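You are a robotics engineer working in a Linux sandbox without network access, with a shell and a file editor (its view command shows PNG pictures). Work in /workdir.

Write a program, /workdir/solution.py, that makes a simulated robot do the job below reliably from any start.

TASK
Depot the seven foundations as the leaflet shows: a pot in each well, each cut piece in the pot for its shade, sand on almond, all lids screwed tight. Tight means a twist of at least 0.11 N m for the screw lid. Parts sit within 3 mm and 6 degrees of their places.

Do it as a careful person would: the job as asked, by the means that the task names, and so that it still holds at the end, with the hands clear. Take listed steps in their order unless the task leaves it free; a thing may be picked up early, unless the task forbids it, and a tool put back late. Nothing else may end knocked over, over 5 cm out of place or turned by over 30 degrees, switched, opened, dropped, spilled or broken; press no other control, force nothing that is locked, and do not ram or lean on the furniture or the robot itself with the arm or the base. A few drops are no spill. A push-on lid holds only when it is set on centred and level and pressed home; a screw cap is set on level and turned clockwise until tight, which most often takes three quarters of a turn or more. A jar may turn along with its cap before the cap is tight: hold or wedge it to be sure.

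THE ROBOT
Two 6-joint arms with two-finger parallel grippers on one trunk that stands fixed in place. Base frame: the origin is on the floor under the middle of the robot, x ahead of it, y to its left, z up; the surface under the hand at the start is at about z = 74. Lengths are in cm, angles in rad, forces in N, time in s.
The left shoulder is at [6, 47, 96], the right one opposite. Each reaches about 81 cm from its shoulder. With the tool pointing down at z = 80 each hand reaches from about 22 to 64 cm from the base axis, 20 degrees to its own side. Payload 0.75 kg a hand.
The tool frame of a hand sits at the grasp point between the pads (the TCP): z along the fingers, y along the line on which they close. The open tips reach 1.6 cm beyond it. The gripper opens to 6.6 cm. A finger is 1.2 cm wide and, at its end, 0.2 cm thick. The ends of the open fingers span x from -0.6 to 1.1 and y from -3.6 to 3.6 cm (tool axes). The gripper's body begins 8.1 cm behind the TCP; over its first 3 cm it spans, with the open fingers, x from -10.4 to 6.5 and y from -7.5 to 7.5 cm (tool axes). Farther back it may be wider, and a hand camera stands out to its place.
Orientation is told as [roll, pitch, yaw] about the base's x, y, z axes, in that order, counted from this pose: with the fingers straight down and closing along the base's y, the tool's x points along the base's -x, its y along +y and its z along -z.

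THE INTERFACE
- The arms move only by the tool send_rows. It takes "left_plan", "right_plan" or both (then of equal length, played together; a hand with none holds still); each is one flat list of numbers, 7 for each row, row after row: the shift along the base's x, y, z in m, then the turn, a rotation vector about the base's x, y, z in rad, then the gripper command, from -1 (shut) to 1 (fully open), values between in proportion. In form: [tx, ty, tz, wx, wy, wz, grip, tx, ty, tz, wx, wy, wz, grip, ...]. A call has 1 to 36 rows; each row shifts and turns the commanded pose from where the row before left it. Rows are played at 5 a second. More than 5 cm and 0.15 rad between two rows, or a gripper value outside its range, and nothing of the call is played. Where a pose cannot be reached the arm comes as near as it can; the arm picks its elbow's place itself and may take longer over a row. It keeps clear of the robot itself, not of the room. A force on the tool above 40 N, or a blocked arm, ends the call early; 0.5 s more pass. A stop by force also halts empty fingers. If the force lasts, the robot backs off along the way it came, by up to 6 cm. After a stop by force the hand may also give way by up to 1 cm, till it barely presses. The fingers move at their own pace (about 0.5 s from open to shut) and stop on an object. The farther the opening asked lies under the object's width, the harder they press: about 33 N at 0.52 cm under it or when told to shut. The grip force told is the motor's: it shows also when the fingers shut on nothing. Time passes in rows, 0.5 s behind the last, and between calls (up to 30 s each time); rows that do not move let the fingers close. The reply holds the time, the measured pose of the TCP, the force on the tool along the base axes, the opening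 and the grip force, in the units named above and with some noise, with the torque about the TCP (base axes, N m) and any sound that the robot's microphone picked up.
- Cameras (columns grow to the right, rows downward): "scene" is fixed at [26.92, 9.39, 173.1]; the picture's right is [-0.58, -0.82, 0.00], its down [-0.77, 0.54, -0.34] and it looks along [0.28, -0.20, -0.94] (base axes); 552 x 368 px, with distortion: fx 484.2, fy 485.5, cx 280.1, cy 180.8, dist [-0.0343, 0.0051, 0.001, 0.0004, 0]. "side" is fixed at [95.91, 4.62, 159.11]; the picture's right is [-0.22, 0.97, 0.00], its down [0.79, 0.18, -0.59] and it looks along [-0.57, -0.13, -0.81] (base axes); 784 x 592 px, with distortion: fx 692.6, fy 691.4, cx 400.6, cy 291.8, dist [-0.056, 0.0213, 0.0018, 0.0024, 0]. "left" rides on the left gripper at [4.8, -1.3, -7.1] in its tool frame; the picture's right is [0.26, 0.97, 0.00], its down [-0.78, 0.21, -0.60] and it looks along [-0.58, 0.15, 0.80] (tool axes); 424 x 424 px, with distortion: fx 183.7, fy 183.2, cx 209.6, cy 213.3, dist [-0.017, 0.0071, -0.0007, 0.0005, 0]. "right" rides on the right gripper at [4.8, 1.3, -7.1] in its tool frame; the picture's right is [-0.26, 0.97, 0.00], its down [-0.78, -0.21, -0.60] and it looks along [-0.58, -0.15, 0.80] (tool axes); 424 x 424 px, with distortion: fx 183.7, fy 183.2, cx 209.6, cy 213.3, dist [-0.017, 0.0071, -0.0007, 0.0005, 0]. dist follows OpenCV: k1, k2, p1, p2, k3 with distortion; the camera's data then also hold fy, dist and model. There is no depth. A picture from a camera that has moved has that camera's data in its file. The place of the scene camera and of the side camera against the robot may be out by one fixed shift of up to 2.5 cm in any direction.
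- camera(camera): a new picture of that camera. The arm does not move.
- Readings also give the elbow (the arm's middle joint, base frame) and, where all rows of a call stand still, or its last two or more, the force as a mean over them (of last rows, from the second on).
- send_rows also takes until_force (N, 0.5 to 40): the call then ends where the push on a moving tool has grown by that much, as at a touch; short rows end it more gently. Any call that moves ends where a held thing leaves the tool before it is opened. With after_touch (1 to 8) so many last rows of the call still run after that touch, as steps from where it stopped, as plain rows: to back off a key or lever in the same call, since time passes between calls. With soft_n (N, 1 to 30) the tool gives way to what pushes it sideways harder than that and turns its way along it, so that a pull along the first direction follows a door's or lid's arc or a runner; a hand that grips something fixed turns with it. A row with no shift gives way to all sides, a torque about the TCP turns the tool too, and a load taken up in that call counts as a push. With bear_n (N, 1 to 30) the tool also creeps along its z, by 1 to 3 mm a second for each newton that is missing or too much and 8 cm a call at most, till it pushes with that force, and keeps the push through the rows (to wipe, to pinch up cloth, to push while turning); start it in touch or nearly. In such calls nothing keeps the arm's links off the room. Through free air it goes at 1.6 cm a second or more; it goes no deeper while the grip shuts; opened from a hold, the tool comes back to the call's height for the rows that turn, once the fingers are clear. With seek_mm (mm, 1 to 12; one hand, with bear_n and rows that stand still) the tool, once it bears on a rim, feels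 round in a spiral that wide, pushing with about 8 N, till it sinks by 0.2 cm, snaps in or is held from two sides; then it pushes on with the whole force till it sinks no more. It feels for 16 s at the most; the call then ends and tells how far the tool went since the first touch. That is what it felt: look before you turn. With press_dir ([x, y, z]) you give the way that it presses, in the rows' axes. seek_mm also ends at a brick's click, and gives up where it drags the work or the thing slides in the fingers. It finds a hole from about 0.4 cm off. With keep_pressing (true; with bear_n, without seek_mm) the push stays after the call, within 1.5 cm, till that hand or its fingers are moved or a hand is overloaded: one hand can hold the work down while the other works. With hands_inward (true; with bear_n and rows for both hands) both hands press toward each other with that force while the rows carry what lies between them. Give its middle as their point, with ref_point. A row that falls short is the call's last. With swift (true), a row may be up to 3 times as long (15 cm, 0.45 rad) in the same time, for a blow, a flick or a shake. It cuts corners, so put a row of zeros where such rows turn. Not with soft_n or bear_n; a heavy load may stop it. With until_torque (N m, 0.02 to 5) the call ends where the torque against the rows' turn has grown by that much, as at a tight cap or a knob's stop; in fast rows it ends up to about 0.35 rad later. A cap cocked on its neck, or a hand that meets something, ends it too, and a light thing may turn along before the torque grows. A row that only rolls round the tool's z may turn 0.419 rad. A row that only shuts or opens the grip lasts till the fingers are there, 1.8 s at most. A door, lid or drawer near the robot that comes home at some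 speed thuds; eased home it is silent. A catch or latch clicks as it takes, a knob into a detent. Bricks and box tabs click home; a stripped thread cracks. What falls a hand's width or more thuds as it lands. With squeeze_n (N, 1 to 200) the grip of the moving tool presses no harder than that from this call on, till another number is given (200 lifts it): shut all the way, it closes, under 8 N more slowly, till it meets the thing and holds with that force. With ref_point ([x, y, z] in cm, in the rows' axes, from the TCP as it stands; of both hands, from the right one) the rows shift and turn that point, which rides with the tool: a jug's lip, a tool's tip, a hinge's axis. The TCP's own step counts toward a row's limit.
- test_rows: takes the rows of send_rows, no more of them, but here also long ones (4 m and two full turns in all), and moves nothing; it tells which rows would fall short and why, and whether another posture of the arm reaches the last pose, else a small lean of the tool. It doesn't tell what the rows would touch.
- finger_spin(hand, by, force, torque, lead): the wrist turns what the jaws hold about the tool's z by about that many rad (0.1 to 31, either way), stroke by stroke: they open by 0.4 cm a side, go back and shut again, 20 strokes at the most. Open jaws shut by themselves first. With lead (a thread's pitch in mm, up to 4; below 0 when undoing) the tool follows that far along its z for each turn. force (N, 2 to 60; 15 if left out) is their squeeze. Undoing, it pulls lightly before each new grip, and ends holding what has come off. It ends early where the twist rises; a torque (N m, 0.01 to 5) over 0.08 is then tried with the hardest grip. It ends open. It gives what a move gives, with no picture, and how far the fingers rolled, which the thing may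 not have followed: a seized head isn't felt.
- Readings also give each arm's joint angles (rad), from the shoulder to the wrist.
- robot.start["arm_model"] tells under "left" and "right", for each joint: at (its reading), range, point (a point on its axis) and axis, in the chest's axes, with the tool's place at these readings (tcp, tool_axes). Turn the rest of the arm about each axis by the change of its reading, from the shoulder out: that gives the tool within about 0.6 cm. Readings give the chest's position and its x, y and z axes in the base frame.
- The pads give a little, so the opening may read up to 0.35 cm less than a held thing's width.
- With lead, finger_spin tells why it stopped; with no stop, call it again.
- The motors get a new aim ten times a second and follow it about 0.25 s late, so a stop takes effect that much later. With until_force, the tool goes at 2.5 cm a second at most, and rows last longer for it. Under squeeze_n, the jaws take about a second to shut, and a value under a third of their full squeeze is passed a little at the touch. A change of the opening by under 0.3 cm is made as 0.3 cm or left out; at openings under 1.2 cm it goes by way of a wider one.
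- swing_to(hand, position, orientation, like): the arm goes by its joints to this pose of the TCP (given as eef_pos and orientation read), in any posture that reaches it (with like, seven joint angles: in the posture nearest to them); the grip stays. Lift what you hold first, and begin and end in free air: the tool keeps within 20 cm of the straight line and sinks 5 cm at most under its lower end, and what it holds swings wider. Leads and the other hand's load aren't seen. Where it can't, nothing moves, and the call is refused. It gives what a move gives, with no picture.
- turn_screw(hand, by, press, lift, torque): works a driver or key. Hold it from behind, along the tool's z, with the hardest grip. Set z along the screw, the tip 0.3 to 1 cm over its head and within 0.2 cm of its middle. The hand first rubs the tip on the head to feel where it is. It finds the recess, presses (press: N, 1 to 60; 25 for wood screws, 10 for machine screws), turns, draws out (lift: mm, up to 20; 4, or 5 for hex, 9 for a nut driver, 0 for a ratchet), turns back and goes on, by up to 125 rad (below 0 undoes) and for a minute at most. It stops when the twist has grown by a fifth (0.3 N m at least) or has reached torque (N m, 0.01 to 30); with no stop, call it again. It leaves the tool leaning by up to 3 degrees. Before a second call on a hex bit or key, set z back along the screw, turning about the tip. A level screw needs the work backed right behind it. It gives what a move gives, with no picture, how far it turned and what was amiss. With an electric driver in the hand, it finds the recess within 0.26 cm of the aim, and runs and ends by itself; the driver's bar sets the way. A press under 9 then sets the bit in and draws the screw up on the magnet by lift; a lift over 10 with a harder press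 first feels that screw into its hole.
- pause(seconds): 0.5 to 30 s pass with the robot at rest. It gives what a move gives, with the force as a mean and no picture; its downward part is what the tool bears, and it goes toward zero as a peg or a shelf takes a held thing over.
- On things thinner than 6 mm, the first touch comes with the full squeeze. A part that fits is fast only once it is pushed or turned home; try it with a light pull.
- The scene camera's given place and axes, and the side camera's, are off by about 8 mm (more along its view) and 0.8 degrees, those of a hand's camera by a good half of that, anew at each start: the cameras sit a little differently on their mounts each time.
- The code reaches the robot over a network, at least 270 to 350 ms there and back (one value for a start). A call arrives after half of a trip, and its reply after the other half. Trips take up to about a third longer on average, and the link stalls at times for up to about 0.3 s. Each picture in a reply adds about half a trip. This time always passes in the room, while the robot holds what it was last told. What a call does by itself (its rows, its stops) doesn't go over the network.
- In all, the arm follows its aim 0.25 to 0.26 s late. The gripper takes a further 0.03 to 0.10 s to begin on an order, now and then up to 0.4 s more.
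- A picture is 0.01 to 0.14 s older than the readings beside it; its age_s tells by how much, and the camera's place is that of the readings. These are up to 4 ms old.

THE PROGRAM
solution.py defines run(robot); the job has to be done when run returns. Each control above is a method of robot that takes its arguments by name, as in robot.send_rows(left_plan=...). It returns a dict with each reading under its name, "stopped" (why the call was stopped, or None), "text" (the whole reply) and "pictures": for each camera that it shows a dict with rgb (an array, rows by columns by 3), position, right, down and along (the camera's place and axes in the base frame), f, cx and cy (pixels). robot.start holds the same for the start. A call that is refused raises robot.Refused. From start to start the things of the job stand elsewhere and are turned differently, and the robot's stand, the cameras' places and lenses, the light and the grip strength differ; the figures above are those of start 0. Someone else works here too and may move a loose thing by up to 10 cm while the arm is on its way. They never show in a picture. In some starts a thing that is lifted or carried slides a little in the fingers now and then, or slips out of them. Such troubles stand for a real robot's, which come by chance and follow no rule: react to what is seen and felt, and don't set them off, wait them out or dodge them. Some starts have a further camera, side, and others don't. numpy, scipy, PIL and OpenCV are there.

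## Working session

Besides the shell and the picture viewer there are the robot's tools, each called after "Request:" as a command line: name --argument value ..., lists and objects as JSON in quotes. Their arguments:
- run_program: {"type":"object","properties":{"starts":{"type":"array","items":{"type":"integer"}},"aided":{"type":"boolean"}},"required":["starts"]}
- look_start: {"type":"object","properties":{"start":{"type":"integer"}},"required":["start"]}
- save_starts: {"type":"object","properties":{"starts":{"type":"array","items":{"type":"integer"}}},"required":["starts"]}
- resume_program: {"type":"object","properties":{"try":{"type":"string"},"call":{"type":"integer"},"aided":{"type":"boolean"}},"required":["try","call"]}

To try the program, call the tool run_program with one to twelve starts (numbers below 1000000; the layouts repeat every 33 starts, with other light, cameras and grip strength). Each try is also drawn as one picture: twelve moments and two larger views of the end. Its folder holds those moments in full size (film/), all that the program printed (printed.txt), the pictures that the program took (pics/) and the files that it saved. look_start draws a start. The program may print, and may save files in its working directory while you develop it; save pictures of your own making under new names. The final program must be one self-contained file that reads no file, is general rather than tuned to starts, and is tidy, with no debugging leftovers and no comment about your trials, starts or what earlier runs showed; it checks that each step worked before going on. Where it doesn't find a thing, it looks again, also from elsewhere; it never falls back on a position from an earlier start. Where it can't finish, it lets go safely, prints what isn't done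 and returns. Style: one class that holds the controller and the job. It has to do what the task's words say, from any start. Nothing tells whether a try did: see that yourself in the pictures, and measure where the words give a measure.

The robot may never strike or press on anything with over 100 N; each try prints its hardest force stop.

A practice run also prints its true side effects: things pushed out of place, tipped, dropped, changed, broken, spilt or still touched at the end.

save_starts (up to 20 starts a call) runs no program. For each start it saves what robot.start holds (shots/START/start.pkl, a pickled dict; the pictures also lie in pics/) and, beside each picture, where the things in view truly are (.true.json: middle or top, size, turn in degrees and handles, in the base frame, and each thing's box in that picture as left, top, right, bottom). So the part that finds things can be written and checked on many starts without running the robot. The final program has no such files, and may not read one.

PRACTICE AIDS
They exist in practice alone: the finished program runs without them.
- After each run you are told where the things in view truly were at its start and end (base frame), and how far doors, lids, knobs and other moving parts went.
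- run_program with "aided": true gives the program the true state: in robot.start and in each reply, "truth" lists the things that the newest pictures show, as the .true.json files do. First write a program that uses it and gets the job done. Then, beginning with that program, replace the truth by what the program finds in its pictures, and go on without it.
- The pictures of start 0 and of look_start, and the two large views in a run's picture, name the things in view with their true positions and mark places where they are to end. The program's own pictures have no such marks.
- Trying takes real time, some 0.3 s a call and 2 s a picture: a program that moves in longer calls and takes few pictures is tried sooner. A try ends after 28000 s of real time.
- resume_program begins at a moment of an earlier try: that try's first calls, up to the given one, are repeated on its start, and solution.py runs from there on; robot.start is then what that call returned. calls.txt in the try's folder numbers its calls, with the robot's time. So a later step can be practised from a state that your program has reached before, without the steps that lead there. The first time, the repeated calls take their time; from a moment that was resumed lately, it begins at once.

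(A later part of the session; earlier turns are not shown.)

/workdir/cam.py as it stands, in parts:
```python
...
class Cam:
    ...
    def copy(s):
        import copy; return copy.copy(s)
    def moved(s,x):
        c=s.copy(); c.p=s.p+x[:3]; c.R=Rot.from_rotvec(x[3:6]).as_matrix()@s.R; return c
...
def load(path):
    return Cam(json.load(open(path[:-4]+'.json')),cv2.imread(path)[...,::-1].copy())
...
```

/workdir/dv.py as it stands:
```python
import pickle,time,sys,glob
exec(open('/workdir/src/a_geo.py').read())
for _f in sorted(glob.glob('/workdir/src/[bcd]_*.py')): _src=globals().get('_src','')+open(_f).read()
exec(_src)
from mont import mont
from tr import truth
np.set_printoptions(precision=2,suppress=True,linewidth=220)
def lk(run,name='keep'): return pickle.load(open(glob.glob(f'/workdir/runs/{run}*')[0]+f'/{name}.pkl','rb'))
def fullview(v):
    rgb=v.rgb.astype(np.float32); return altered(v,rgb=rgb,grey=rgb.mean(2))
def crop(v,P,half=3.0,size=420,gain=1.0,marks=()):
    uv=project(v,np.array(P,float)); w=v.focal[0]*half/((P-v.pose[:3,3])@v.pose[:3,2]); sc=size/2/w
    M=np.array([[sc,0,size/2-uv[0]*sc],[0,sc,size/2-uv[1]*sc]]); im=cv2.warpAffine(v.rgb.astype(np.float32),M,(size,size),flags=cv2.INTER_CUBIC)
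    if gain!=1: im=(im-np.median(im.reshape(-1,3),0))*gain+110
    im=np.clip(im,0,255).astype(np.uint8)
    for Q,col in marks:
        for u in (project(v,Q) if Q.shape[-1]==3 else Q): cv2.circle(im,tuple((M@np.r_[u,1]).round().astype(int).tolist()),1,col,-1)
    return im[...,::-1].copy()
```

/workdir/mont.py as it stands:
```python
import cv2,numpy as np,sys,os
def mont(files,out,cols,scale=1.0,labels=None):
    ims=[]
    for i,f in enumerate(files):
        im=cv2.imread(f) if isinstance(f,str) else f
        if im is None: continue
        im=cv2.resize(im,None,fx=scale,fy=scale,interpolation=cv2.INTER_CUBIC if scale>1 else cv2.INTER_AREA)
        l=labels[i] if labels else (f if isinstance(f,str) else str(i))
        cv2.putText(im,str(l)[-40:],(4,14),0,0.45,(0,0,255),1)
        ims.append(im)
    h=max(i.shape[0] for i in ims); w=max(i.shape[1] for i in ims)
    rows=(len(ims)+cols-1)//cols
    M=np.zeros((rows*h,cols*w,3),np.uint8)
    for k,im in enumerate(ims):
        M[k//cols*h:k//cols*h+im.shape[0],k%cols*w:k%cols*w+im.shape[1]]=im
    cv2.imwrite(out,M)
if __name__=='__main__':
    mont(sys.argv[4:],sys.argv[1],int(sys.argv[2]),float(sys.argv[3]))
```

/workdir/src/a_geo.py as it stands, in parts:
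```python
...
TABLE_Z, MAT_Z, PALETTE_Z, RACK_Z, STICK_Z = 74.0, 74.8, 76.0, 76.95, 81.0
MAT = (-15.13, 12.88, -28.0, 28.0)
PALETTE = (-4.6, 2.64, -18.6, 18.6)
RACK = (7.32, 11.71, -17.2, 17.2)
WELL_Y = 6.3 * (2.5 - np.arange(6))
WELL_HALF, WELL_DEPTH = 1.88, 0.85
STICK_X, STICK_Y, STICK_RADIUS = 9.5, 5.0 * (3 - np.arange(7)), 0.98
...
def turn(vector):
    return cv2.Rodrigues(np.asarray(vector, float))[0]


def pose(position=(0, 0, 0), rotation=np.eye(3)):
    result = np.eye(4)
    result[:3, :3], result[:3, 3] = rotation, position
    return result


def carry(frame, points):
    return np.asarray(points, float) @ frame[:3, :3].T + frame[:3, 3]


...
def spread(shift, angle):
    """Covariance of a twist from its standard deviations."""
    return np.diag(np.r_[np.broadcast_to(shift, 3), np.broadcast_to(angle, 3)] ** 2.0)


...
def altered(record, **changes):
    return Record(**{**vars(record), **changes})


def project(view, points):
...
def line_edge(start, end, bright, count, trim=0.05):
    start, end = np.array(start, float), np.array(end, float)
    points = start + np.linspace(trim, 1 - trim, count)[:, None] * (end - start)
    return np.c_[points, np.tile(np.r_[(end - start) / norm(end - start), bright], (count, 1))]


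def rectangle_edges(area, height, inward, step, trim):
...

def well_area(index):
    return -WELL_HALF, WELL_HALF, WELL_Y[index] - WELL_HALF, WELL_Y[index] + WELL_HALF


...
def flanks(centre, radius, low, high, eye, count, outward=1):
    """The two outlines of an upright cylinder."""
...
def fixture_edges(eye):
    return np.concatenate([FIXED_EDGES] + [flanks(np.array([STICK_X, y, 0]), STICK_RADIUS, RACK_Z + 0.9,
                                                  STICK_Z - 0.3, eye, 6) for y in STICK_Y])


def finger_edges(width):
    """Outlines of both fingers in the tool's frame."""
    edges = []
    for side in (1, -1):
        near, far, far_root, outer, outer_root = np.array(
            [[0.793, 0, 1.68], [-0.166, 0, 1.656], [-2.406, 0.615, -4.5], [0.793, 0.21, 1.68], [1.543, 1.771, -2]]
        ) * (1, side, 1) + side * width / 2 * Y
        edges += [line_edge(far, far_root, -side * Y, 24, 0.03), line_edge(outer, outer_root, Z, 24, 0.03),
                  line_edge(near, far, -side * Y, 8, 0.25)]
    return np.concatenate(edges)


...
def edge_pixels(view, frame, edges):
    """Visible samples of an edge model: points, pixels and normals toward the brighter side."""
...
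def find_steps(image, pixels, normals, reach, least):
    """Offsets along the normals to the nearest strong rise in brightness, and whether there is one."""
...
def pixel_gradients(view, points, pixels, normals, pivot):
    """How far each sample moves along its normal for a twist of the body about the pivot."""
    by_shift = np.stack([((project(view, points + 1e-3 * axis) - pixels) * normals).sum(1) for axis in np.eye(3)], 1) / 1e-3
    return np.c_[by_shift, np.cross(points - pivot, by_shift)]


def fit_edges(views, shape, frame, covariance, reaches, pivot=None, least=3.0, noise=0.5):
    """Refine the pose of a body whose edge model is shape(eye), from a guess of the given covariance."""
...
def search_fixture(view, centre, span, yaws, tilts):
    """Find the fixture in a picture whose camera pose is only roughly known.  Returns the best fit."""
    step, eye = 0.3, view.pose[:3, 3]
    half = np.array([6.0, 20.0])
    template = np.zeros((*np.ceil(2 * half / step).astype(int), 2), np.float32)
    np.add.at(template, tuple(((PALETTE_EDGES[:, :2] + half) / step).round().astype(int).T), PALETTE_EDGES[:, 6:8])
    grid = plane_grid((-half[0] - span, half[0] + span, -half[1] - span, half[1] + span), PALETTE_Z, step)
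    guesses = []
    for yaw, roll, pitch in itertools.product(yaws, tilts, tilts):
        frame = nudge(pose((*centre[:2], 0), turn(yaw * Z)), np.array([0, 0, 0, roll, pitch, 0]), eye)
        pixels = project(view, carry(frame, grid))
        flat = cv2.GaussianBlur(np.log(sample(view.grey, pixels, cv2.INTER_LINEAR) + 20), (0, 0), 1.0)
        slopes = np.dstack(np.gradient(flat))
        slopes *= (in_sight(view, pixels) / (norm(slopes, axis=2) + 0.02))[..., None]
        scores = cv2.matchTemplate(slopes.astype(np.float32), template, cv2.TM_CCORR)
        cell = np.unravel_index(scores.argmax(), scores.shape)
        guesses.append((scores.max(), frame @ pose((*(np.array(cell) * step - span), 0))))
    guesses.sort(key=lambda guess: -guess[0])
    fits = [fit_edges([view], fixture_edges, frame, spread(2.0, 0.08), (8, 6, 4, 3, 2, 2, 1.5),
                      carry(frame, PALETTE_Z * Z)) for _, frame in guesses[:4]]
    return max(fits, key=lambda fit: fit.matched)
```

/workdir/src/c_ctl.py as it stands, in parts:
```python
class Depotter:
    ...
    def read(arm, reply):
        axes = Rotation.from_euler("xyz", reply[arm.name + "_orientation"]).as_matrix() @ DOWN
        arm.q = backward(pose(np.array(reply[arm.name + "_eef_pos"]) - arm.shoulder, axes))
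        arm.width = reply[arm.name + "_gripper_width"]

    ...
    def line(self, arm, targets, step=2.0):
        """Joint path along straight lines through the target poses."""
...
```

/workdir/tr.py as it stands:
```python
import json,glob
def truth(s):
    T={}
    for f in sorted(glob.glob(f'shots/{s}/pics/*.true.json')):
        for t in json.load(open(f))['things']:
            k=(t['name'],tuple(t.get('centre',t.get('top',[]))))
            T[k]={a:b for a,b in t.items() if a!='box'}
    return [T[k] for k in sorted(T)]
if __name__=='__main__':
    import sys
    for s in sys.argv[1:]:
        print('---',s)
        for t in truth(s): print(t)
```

View /workdir/v/a.png

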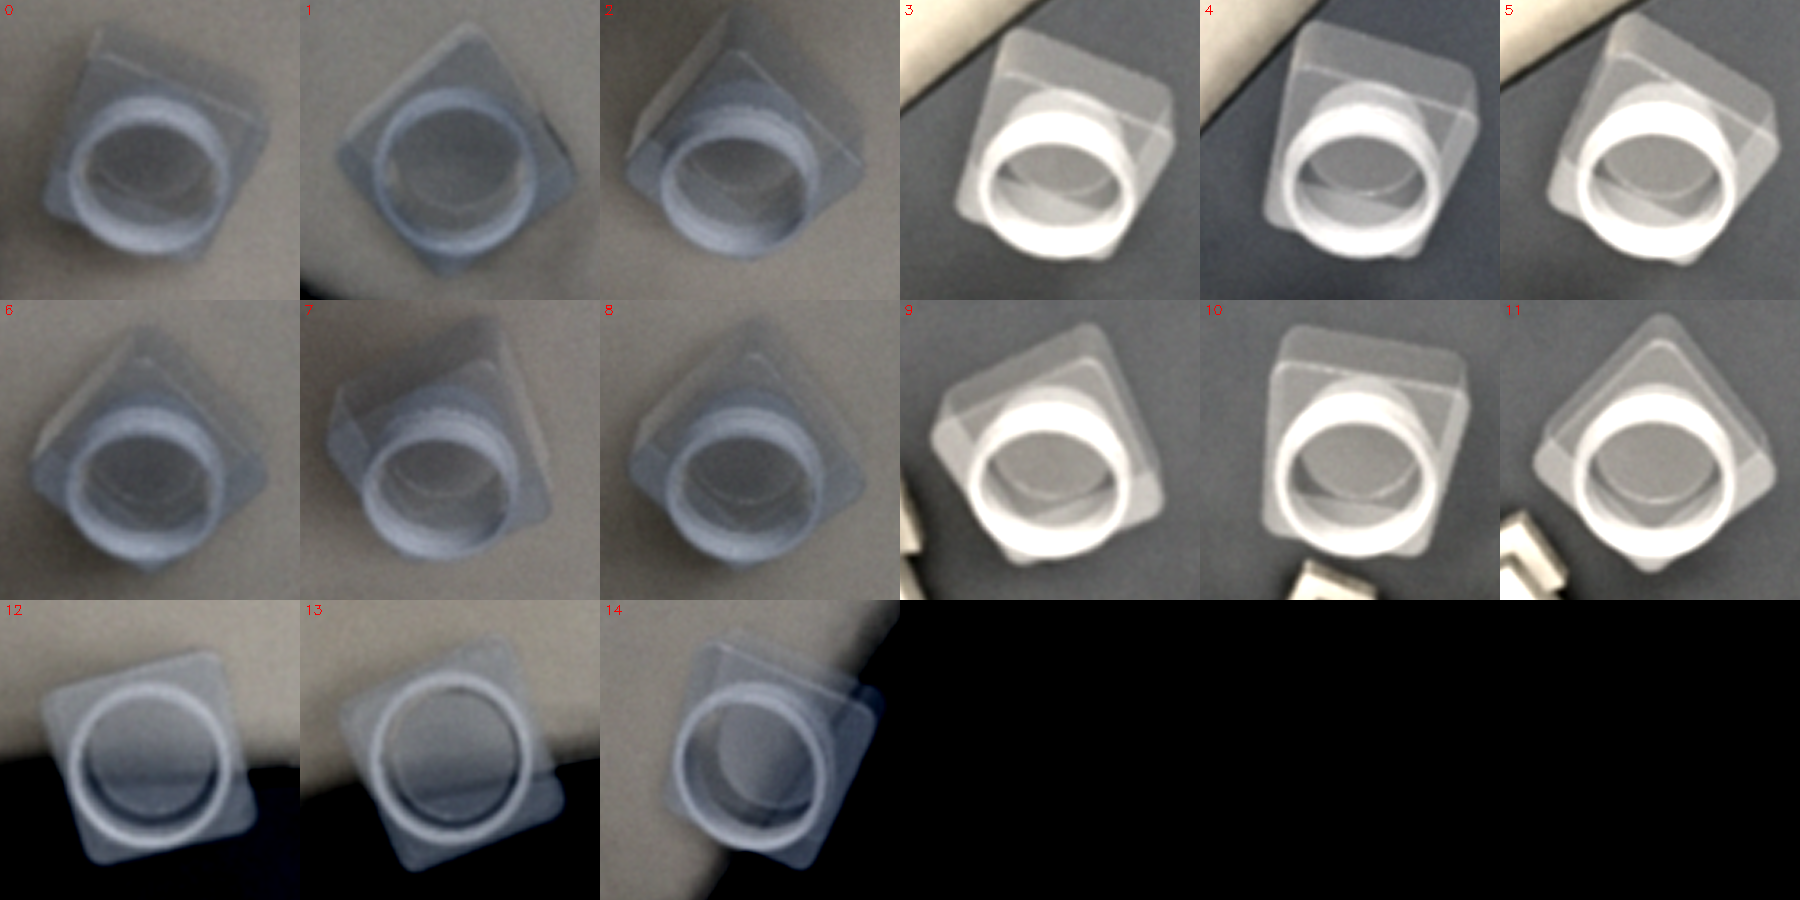

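View /workdir/v/b.png

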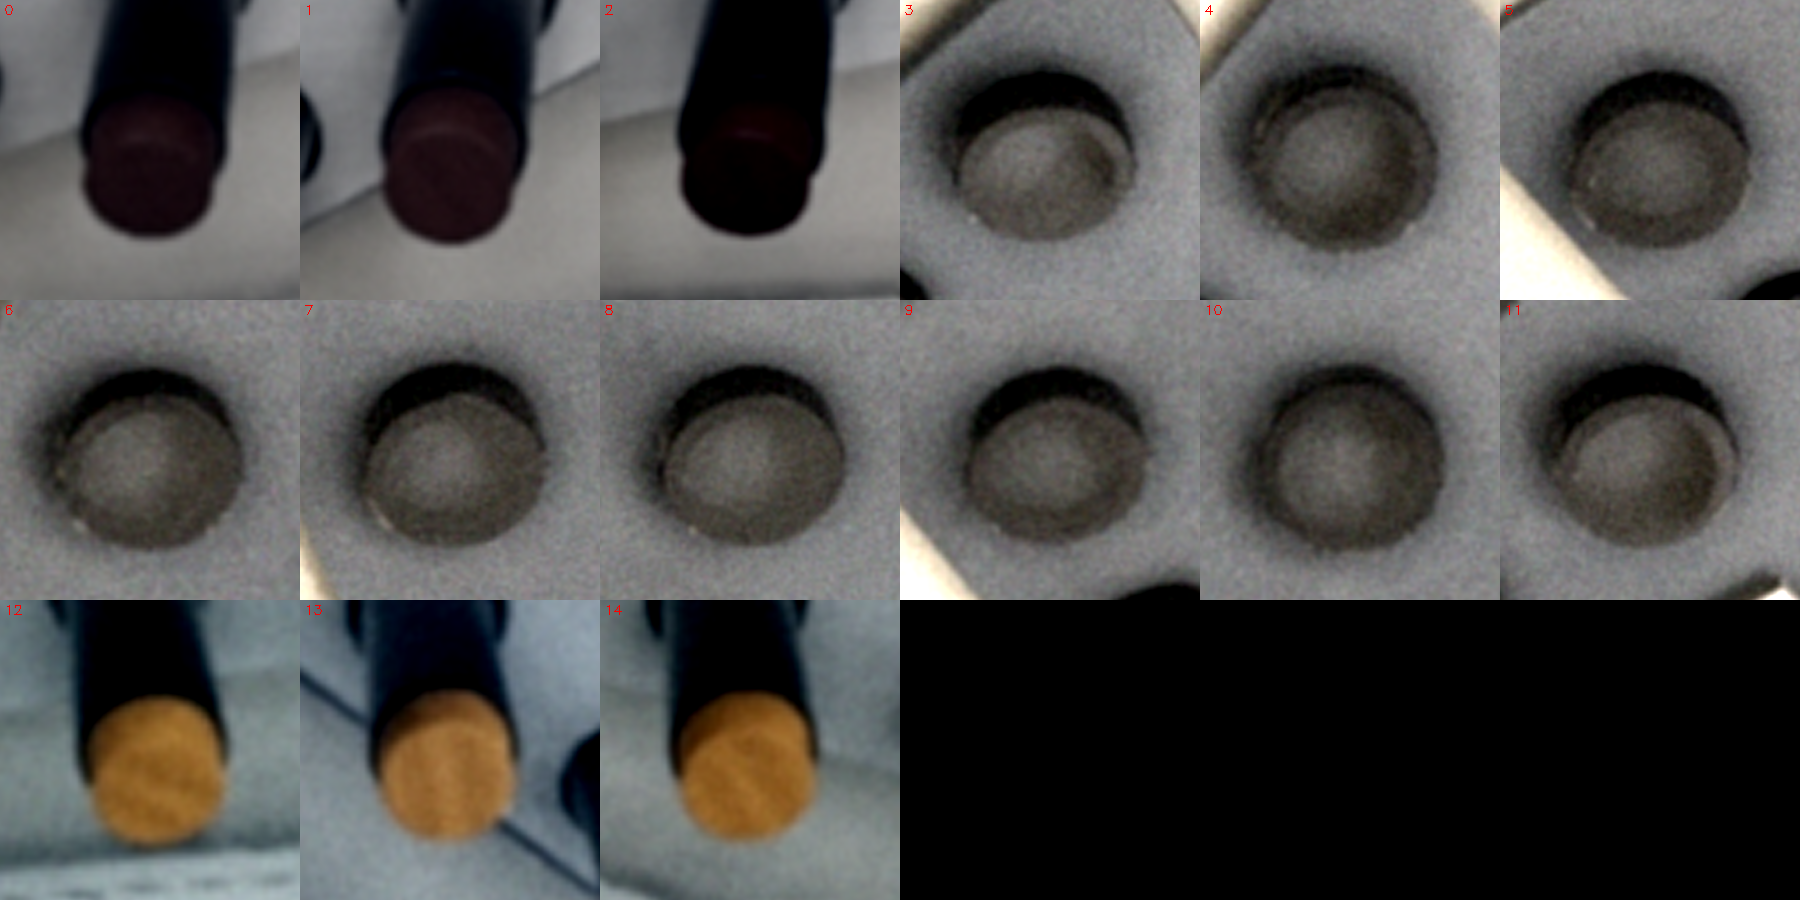

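```bash
cd /workdir; cat > src/b_obj.py <<'E'


# ---------------------------------------------------------------- the loose things
# Each thing's frame lies in the middle of its underside, with z along its axis.

def circle(radius, count):
    """An outline: points and outward normals."""
    angles = (np.arange(count) + 0.5) * 2 * np.pi / count
    normals = np.c_[np.cos(angles), np.sin(angles), np.zeros(count)]
    return radius * normals, normals


def rounded_square(half, radius):
    along, angles = np.linspace(radius - half, half - radius, 11), np.radians([15, 45, 75])
    normals = np.r_[np.tile(X, (11, 1)), np.c_[np.cos(angles), np.sin(angles), np.zeros(3)]]
    points = np.c_[np.full(14, half - radius), np.r_[along, np.full(3, half - radius)], np.zeros(14)] + radius * normals
    return tuple(np.concatenate([part @ turn(k * np.pi / 2 * Z).T for k in range(4)]) for part in (points, normals))


def silhouette(outline, low, high, eye, bright=-1):
    """Edges of a prism where its surface turns away from the eye; bright is -1 if the prism is the brighter."""
    points, normals = outline
    facing = ((eye - points) * normals).sum(1) > 0
    edges = [np.c_[points + height * Z, np.cross(Z, normals), bright * (normals + cap * Z)]
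             [facing != (cap * (eye[2] - height) > 0)] for height, cap in ((low, -1), (high, 1))]
    for index in np.flatnonzero(facing != np.roll(facing, 1)):
        point, normal = (points[index] + points[index - 1]) / 2, normals[index] + normals[index - 1]
        edges.append(line_edge(point + low * Z, point + high * Z, bright * normal, 3, 0.25))
    return np.concatenate(edges)


POT_HALF, POT_SHOULDER, POT_HEIGHT, POT_FLOOR = 1.8, 1.65, 2.4, 0.5
NECK_OUTER, NECK_INNER = 1.53, 1.3
LID_RADIUS, LID_HEIGHT = 1.85, 1.1
PIECE_RADIUS, PIECE_HEIGHT = 0.9, 0.97
POT_BODY, POT_NECK = rounded_square(POT_HALF, 0.35), circle(NECK_OUTER, 44)
POT_BORE = circle(NECK_INNER, 40)[0], -circle(NECK_INNER, 40)[1]
LID_RIM, PIECE_RIM = circle(LID_RADIUS, 64), circle(PIECE_RADIUS, 40)


def pot_edges(eye):
    return np.concatenate([silhouette(POT_BODY, 0, POT_SHOULDER, eye)]
                          + [silhouette(wall, POT_SHOULDER, POT_HEIGHT, eye) for wall in (POT_NECK, POT_BORE)])


def lid_edges(eye):
    return silhouette(LID_RIM, 0, LID_HEIGHT, eye, 1)


def piece_edges(eye):
    return silhouette(PIECE_RIM, 0, PIECE_HEIGHT, eye)
E
cat > t17.py <<'E'
from dv import *
from scipy.optimize import least_squares
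K=lk('009'); G={}
for n,t,v,tool in K['close']:
    v=fullview(v)
    G.setdefault((t['name'],tuple(t['centre'])),[t,[]])[1].append(v)
def shape(g):
    body=rounded_square(g[0],g[1]); neck=circle(g[2],44); b=circle(g[3],40); bore=(b[0],-b[1])
    return lambda eye: np.concatenate([silhouette(body,0,g[4],eye),silhouette(neck,g[5],g[6],eye),silhouette(bore,g[7],g[6],eye)])
g=np.array([1.8,.35,1.53,1.3,1.65,1.65,2.4,1.65]); g0=g.copy()
for name,tint,only in(('grey',np.ones(3)/3,74.8),('blue',np.array([-1.2,0,2.]),74.8),('blue',np.array([-1.2,0,2.]),74.0)):
  g=g0.copy(); items=[]
  for t,V in G.values():
    if 'pot' in t['name'] and t['tilt']==0 and t['foot_top_z'][0]==only:
        P=np.array(t['centre'])-K['org']-[0.08,0,1.2]
        for v in V: items.append([altered(v,grey=(v.rgb@tint).astype(np.float32)),pose(P,turn(np.radians(t['yaw'])*Z)),P])
  for it in range(6):
    obs=[]
    for I in items:
        v=I[0]; T=I[1].copy(); T[2,3]=I[2][2]
        f=fit_edges([v],shape(g),T,spread([.3,.3,.03],[.002,.002,.05]),(4,3,2,1.5) if it==0 else (2,1.5),least=1.0); I[1]=f.pose
        eye=carry(inv(f.pose),v.pose[:3,3]); E=shape(g)(eye); pts,pix,nr,seen=edge_pixels(v,f.pose,E); off,ok=find_steps(v.grey,pix,nr,1.5,1.0)
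        J=[]
        for d in np.eye(8)*1e-5:
            E2=shape(g+d)(eye); J.append(((project(v,carry(f.pose,E2[seen,:3]))-pix)*nr).sum(1)/1e-5 if len(E2)==len(E) else 0*off)
        Jp=pixel_gradients(v,pts,pix,nr,f.pose[:3,3]); obs.append((np.array(J).T,Jp,off,ok/(1+(off/.6)**2)**2,f))
    H=np.eye(8)*10; b=np.zeros(8)
    for J,Jp,off,w,f in obs:
        A=np.c_[J,Jp]; HH=A.T@(A*w[:,None])*4; HH[8:,8:]+=inv(spread([.3,.3,.03],[.002,.002,.05])); bb=A.T@(w*off)*4
        S=HH[:8,8:]@inv(HH[8:,8:]); H+=HH[:8,:8]-S@HH[8:,:8]; b+=bb[:8]-S@bb[8:]
    g=g+np.linalg.solve(H,b)
  print(name,only,g,[round(o[4].share,2) for o in obs])
  for I in items: print('    ',I[1][:3,3]-I[2],np.degrees(np.arctan2(I[1][1,0],I[1][0,0])).round(1))
  if name=='grey': gg=g; o=[]
  for I in items[::2]:
    v=I[0]; E=shape(g)(carry(inv(I[1]),v.pose[:3,3])); o.append(crop(altered(v,rgb=np.repeat(v.grey[...,None],3,2)),carry(I[1],1.2*Z),2.8,440,1.5,[(carry(I[1],E[:,:3]),(255,0,0))]+[(carry(I[1],circle(1.3,20)[0]+z*Z),c) for z,c in((0.5,(0,255,0)),)]))
mont(o,'v/a.png',3)
E
python t17.py
```

```text
grey 74.8 [1.82 0.42 1.55 1.29 1.6  1.76 2.31 1.65] [0.25, 0.23, 0.86, 0.86, 0.83, 0.85]
     [ 0.17 -0.22  0.  ] -148.2
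     [ 0.17 -0.14 -0.01] -147.9
     [ 0.34 -0.01 -0.04] -148.1
     [ 0.26 -0.02  0.02] 15.9
     [ 0.21 -0.1   0.  ] 15.8
     [ 0.27 -0.02  0.01] 15.8
blue 74.8 [1.82 0.43 1.55 1.29 1.59 1.75 2.3  1.64] [0.84, 0.23, 0.87, 0.87, 0.85, 0.85]
     [ 0.43 -0.08 -0.05] -148.0
     [ 0.17 -0.14  0.  ] -147.9
     [ 0.34 -0.01 -0.03] -148.0
     [ 0.26 -0.02  0.02] 15.7
     [ 0.21 -0.1   0.01] 15.8
     [ 0.26 -0.03  0.01] 15.7
blue 74.0 [1.81 0.41 1.53 1.3  1.56 1.73 2.33 1.68] [0.73, 0.76, 0.65, 0.78, 0.69, 0.77]
     [0.19 0.02 0.  ] 68.2
     [ 0.21 -0.15 -0.01] 66.2
     [ 0.29 -0.06 -0.  ] 69.0
     [ 0.38 -0.07 -0.01] -45.7
     [ 0.36 -0.03  0.  ] -45.5
     [ 0.4  -0.06 -0.01] -46.4
```

View /workdir/v/a.png

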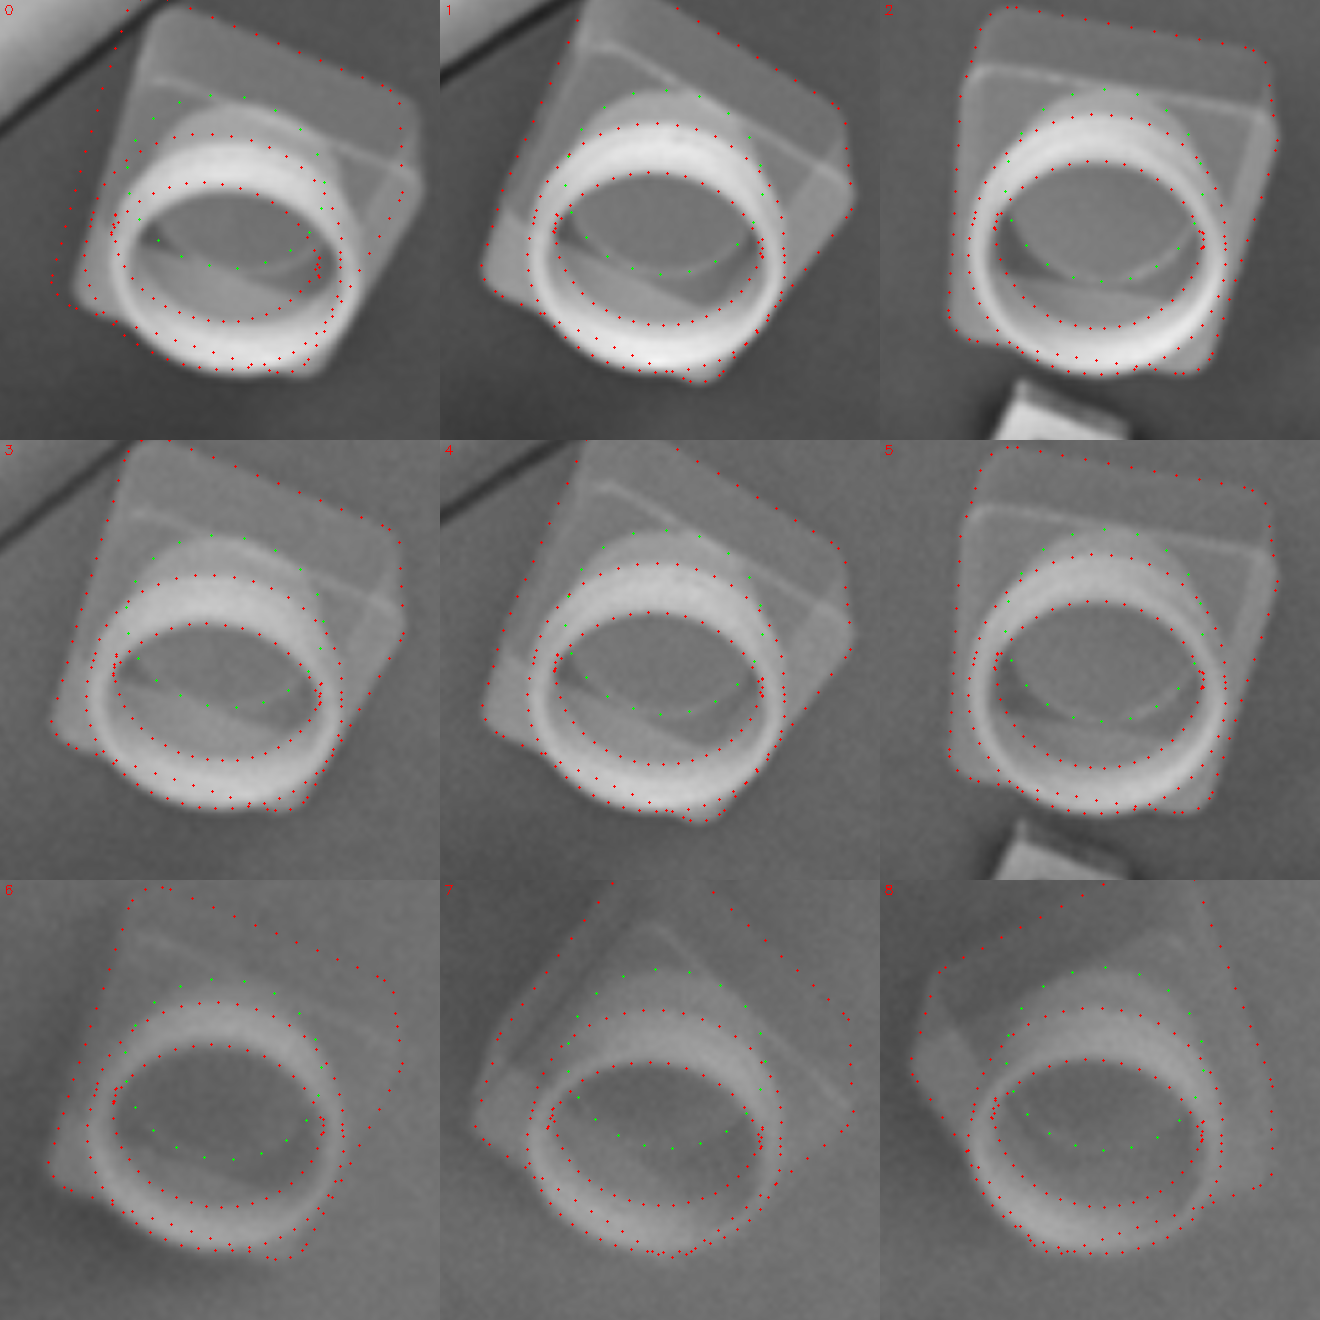

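```bash
cd /workdir; cat >> dv.py <<'E'
def overlay(v,E,T=np.eye(4),sc=3,box=None,reach=2):
    im=cv2.resize(np.clip(v.rgb,0,255).astype(np.uint8),None,fx=sc,fy=sc,interpolation=cv2.INTER_CUBIC)
    pts,pix,nr,seen=edge_pixels(v,T,E); off,ok=find_steps(v.grey,pix,nr,reach,3)
    for u,n,o,k in zip(pix,nr,off,ok):
        a=tuple(((u+.5)*sc-.5).round().astype(int).tolist())
        cv2.circle(im,a,1,(0,255,0) if k else (255,0,0),-1)
        if k: cv2.line(im,a,tuple(((u+n*o*6+.5)*sc-.5).round().astype(int).tolist()),(255,0,255),1)
    if box: im=im[box[1]*sc:box[3]*sc,box[0]*sc:box[2]*sc]
    return im[...,::-1].copy()
E
cat > t18.py <<'E'
from dv import *
K=lk('009'); o=[]
C=K['close']; 
for i,c in enumerate(C): print(i,c[0],c[1]['name'],c[2].fit.matched,end='; ')
for v in (K['surveyleft'][1],K['surveyleft'][7],fullview(C[3][2]),fullview(C[19][2])):
    f=fit_edges([v],fixture_edges,np.eye(4),spread(.3,.02),(3,2,1.5),v.pose[:3,3])
    o.append(overlay(v,fixture_edges(v.pose[:3,3]),f.pose,2,(0,0,424,330)))
mont(o,'v/a.png',2)
E
python t18.py
```

```text
0 left square pot 18; 1 left square pot 405; 2 left square pot 10; 3 left square pot 267; 4 left square pot 259; 5 left square pot 275; 6 left square pot 7; 7 left square pot 3; 8 left square pot 6; 9 left square pot 124; 10 left square pot 448; 11 left square pot 191; 12 left square pot 313; 13 left square pot 313; 14 left square pot 214; 15 left cut cocoa piece 112; 16 left cut cocoa piece 107; 17 left cut cocoa piece 63; 18 right screw lid 463; 19 right screw lid 437; 20 right screw lid 32; 21 right screw lid 48; 22 right screw lid 73; 23 right screw lid 66; 24 right screw lid 49; 25 right screw lid 63; 26 right screw lid 422; 27 right cut honey piece 120; 28 right cut honey piece 202; 29 right cut honey piece 116; 
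```

View /workdir/v/a.png

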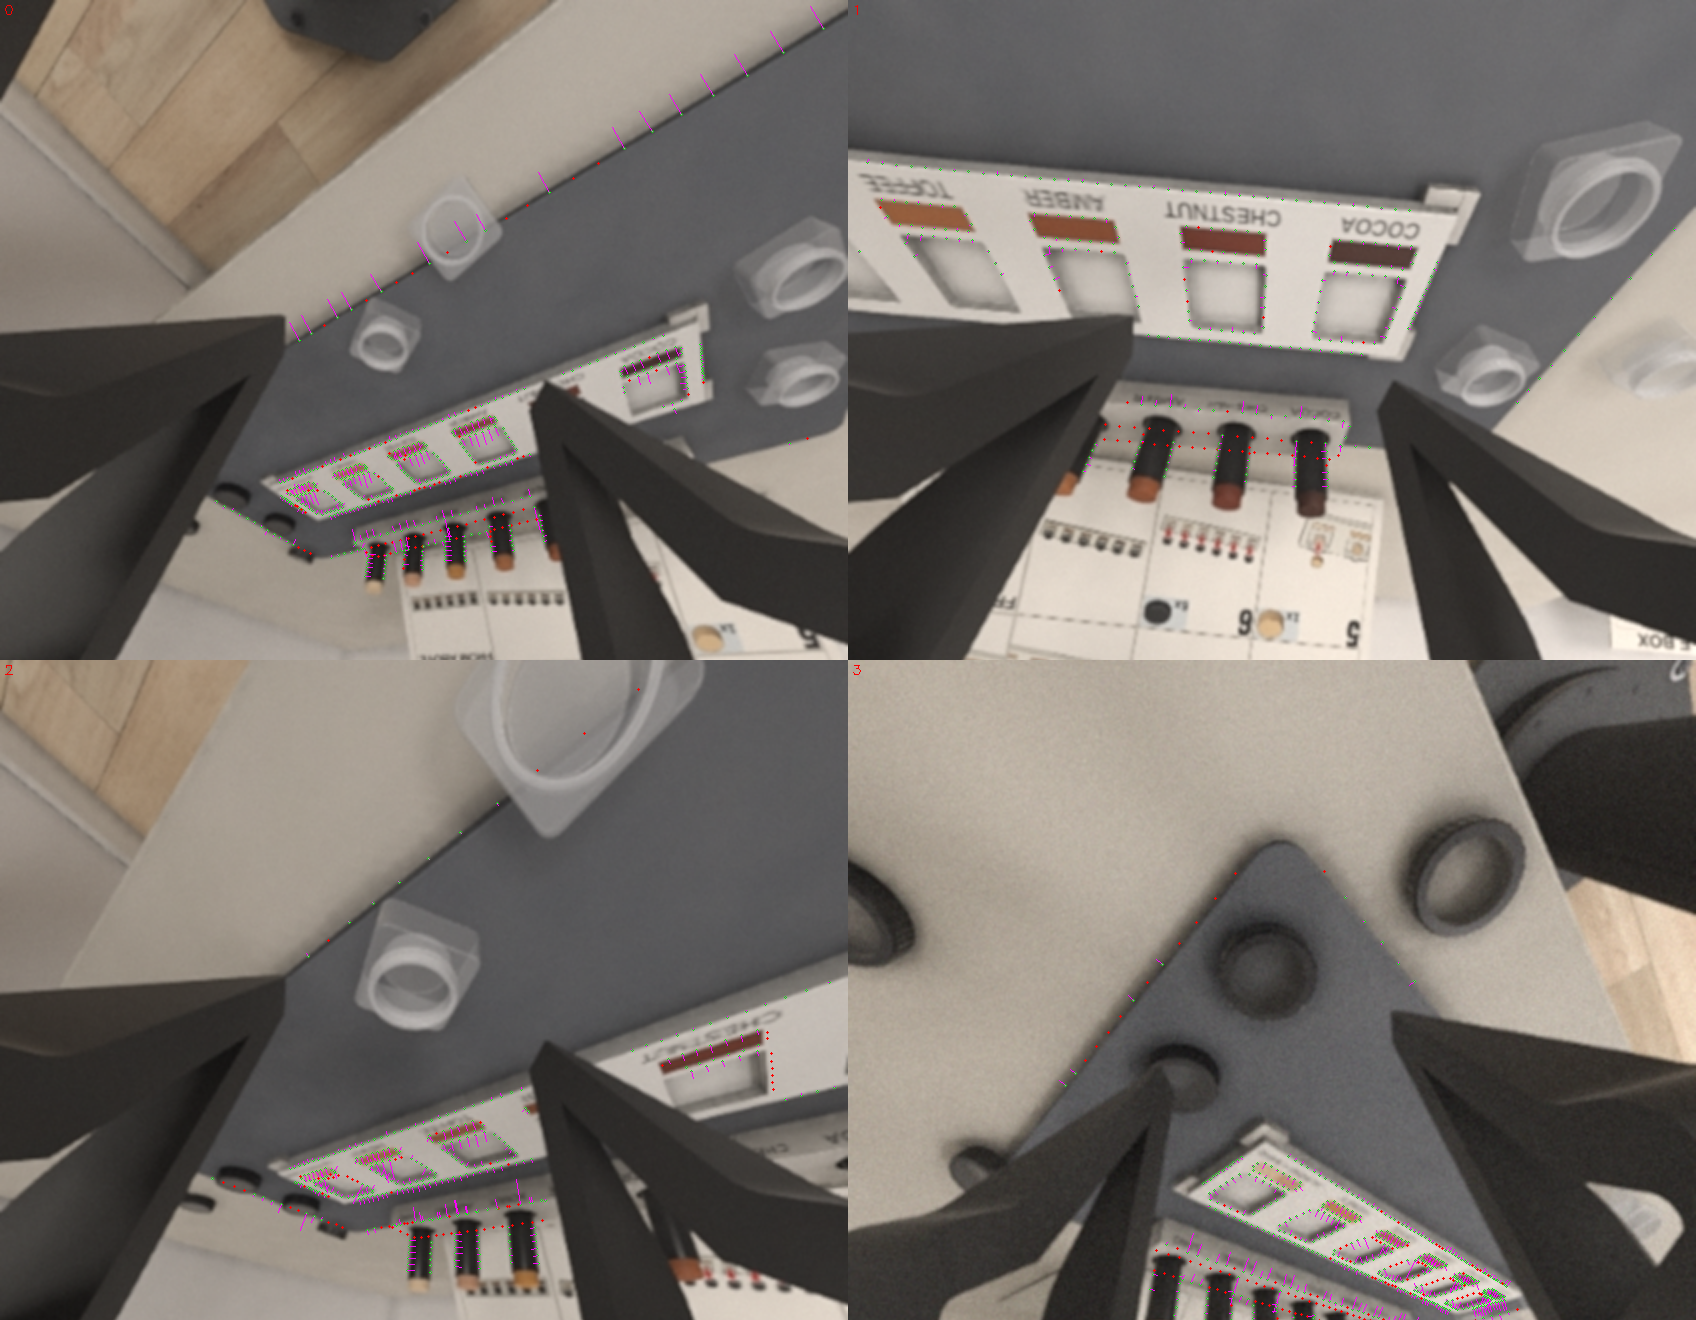

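```bash
cd /workdir; python - <<'E'
import re
s=open('src/a_geo.py').read(); b=open('src/b_obj.py').read()
i=s.index('def well_area'); j=s.index('def finger_edges')
k=b.index('def circle'); l=b.index('POT_HALF, POT_SHOULDER')
shapes=b[k:l]
shapes=shapes.replace('''def rounded_square(half, radius):
    along, angles = np.linspace(radius - half, half - radius, 11), np.radians([15, 45, 75])
    normals = np.r_[np.tile(X, (11, 1)), np.c_[np.cos(angles), np.sin(angles), np.zeros(3)]]
    points = np.c_[np.full(14, half - radius), np.r_[along, np.full(3, half - radius)], np.zeros(14)] + radius * normals
    return tuple(np.concatenate([part @ turn(k * np.pi / 2 * Z).T for k in range(4)]) for part in (points, normals))
''','''def rounded_rectangle(area, radius, step):
    """An outline: points and outward normals."""
    x0, x1, y0, y1 = np.add(area, (radius, -radius, radius, -radius))
    corners = np.array([[x1, y0, 0], [x1, y1, 0], [x0, y1, 0], [x0, y0, 0]])
    cores, angles = [], []
    for k, (start, end) in enumerate(zip(corners, np.roll(corners, -1, 0))):
        count = int(norm(end - start) / step) + 2
        cores += [*np.linspace(start, end, count), end, end, end]
        angles += [90 * k] * count + [90 * k + 20, 90 * k + 45, 90 * k + 70]
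    normals = np.c_[np.cos(np.radians(angles)), np.sin(np.radians(angles)), np.zeros(len(angles))]
    return np.array(cores) + radius * normals, normals
''')
new=shapes+'''def flanks(centre, radius, low, high, eye):
    """The two outlines of a dark upright cylinder."""
    away = (centre - eye) * (1, 1, 0)
    away, sine = away / (norm(away) + 1e-9), radius / max(norm(away), 1.01 * radius)
    normals = [side * np.cross(Z, away) * np.sqrt(1 - sine ** 2) - away * sine for side in (1, -1)]
    return np.concatenate([line_edge(centre + radius * n + low * Z, centre + radius * n + high * Z, n, 6) for n in normals])


def resolved(edges, room, eye):
    """The edges that the eye can tell from a neighbouring edge which lies off them by room."""
    sight = edges[:, :3] - eye
    across = np.cross(sight, edges[:, 3:6])
    return edges[np.abs((across * room).sum(1)) > 0.02 * norm(across, axis=1) * norm(sight, axis=1)]


MAT_OUTLINE = rounded_rectangle(MAT, 1.5, 1.0)
BORDER_EDGES = rectangle_edges(PALETTE, PALETTE_Z, 1, 0.6, 1.9)
SWATCH_EDGES = np.concatenate([rectangle_edges((*SWATCH[:2], y - SWATCH[2], y + SWATCH[2]), PALETTE_Z, -1, 0.45, 0.3)
                               for y in WELL_Y])
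WELL_EDGES = np.concatenate([rectangle_edges((-WELL_HALF, WELL_HALF, y - WELL_HALF, y + WELL_HALF), PALETTE_Z, -1, 0.5, 0.45)
                             for y in WELL_Y])
PALETTE_EDGES = np.concatenate([BORDER_EDGES, SWATCH_EDGES, WELL_EDGES])


def rough_fixture_edges(eye):
    return np.concatenate([PALETTE_EDGES, silhouette(MAT_OUTLINE, TABLE_Z, MAT_Z, eye, 1)])


def fixture_edges(eye):
    side_shows = (((eye - BORDER_EDGES[:, :3]) * BORDER_EDGES[:, 6:]).sum(1) < 0)[:, None]
    return np.concatenate([
        silhouette(MAT_OUTLINE, TABLE_Z, MAT_Z, eye, 1),
        resolved(BORDER_EDGES, np.where(side_shows, (PALETTE_Z - MAT_Z) * Z, 0.9 * BORDER_EDGES[:, 6:]), eye),
        resolved(SWATCH_EDGES, SWATCH_EDGES[:, 6:] * (0.55, 1.5, 0), eye),
        resolved(WELL_EDGES, WELL_EDGES[:, 6:] * np.where(WELL_EDGES[:, :1] < 0, (0.4, 0.9, 0), (0.75, 0.9, 0)), eye),
        *(flanks(np.array([STICK_X, y, 0]), STICK_RADIUS, RACK_Z + 1.0, STICK_Z - 0.5, eye) for y in STICK_Y)])


'''
s=s[:i]+new+s[j:]
s=s.replace("WELL_Y = 6.3","SWATCH = (-3.26, -2.28, 1.79)\nWELL_Y = 6.3")
s=s.replace("fits = [fit_edges([view], fixture_edges, frame","fits = [fit_edges([view], rough_fixture_edges, frame")
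b=b[:k]+b[l:]
b=b.replace("rounded_square(POT_HALF, 0.35)","rounded_rectangle((-POT_HALF, POT_HALF, -POT_HALF, POT_HALF), 0.42, 0.3)")
open('src/a_geo.py','w').write(s); open('src/b_obj.py','w').write(b)
E
cat > t19.py <<'E'
from dv import *
import cam as oldcam
np.set_printoptions(precision=3)
K=lk('009'); V=K['surveyleft']+K['surveyright']+[fullview(c[2]) for c in K['close']]
g,D=pickle.load(open('ba2.pkl','rb'))
for c,x in D:
    c2=c.moved(x); rgb=c.rgb.astype(np.float32)
    V.append(Record(pose=pose(c2.p,c2.R),rgb=rgb,grey=rgb.mean(2),focal=c.f,centre=c.c,lens=c.k,hidden=c.mask))
print(len(V))
names=['mx0','mx1','my','mz','px0','px1','py','sx0','sx1','sy','wellx','welly','stx','str','sty','tz']
g=np.array([-15.13,12.88,28,74.8,-4.6,2.64,18.6,-3.26,-2.28,1.79,1.88,1.88,9.5,.98,5.,74.])
def setg(g):
    global MAT_OUTLINE,MAT_Z,BORDER_EDGES,SWATCH_EDGES,WELL_EDGES,STICK_X,STICK_RADIUS,STICK_Y,TABLE_Z
    import dv
    dv.MAT_OUTLINE=rounded_rectangle((g[0],g[1],-g[2],g[2]),1.5,1.02); dv.MAT_Z=g[3]; dv.BORDER_EDGES=rectangle_edges((g[4],g[5],-g[6],g[6]),76,1,.61,1.9)
    dv.SWATCH_EDGES=np.concatenate([rectangle_edges((g[7],g[8],y-g[9],y+g[9]),76,-1,.47,.3) for y in WELL_Y])
    dv.WELL_EDGES=np.concatenate([rectangle_edges((-g[10],g[10],y-g[11],y+g[11]),76,-1,.5,.45) for y in WELL_Y])
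    dv.STICK_X=g[12]; dv.STICK_RADIUS=g[13]; dv.STICK_Y=g[14]*(3-np.arange(7)); dv.TABLE_Z=g[15]
for it in range(3):
    H=np.eye(len(g))*10; b=np.zeros(len(g)); sh=[]; R=[]
    for v in V:
        setg(g); f=fit_edges([v],fixture_edges,np.eye(4),spread(.3,.02),(3,2,1.5),v.pose[:3,3]); v.pose=inv(f.pose)@v.pose; sh.append((f.matched,f.share))
        if f.matched<120: continue
        eye=v.pose[:3,3]; E=fixture_edges(eye); pts,pix,nr,seen=edge_pixels(v,np.eye(4),E); off,ok=find_steps(v.grey,pix,nr,1.5,3); J=[]
        for d in np.eye(len(g))*1e-6:
            setg(g+d); E2=fixture_edges(eye); J.append(((project(v,E2[seen,:3])-pix)*nr).sum(1)/1e-6 if len(E2)==len(E) else 0*off)
        w=ok/(1+(off/.5)**2)**2; A=np.c_[np.array(J).T,pixel_gradients(v,pts,pix,nr,eye)]; HH=A.T@(A*w[:,None])*4; n=len(g); HH[n:,n:]+=inv(spread(.5,.05)); bb=A.T@(w*off)*4
        S=HH[:n,n:]@inv(HH[n:,n:]); H+=HH[:n,:n]-S@HH[n:,:n]; b+=bb[:n]-S@bb[n:]; R.append(np.median(np.abs(off[ok])))
    g=g+np.linalg.solve(H,b); print(dict(zip(names,g.round(3).tolist())),np.median(sh,0),np.median(R))
E
time python t19.py
```

```text
258
{'mx0': -15.161, 'mx1': 12.855, 'my': 28.007, 'mz': 74.815, 'px0': -4.617, 'px1': 2.637, 'py': 18.611, 'sx0': -3.266, 'sx1': -2.292, 'sy': 1.787, 'wellx': 1.865, 'welly': 1.867, 'stx': 9.55, 'str': 0.974, 'sty': 5.001, 'tz': 74.151} [199.      0.828] 0.11406885832548141
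{'mx0': -15.172, 'mx1': 12.849, 'my': 28.01, 'mz': 74.821, 'px0': -4.621, 'px1': 2.637, 'py': 18.615, 'sx0': -3.266, 'sx1': -2.294, 'sy': 1.786, 'wellx': 1.862, 'welly': 1.864, 'stx': 9.571, 'str': 0.971, 'sty': 5.001, 'tz': 74.224} [204.5    0.85] 0.09218514524400234
{'mx0': -15.178, 'mx1': 12.849, 'my': 28.012, 'mz': 74.823, 'px0': -4.622, 'px1': 2.637, 'py': 18.617, 'sx0': -3.266, 'sx1': -2.294, 'sy': 1.785, 'wellx': 1.861, 'welly': 1.862, 'stx': 9.579, 'str': 0.97, 'sty': 5.001, 'tz': 74.259} [204.      0.854] 0.09059488400816917
real	0m44.973s
user	0m44.370s
sys	0m0.741s
```

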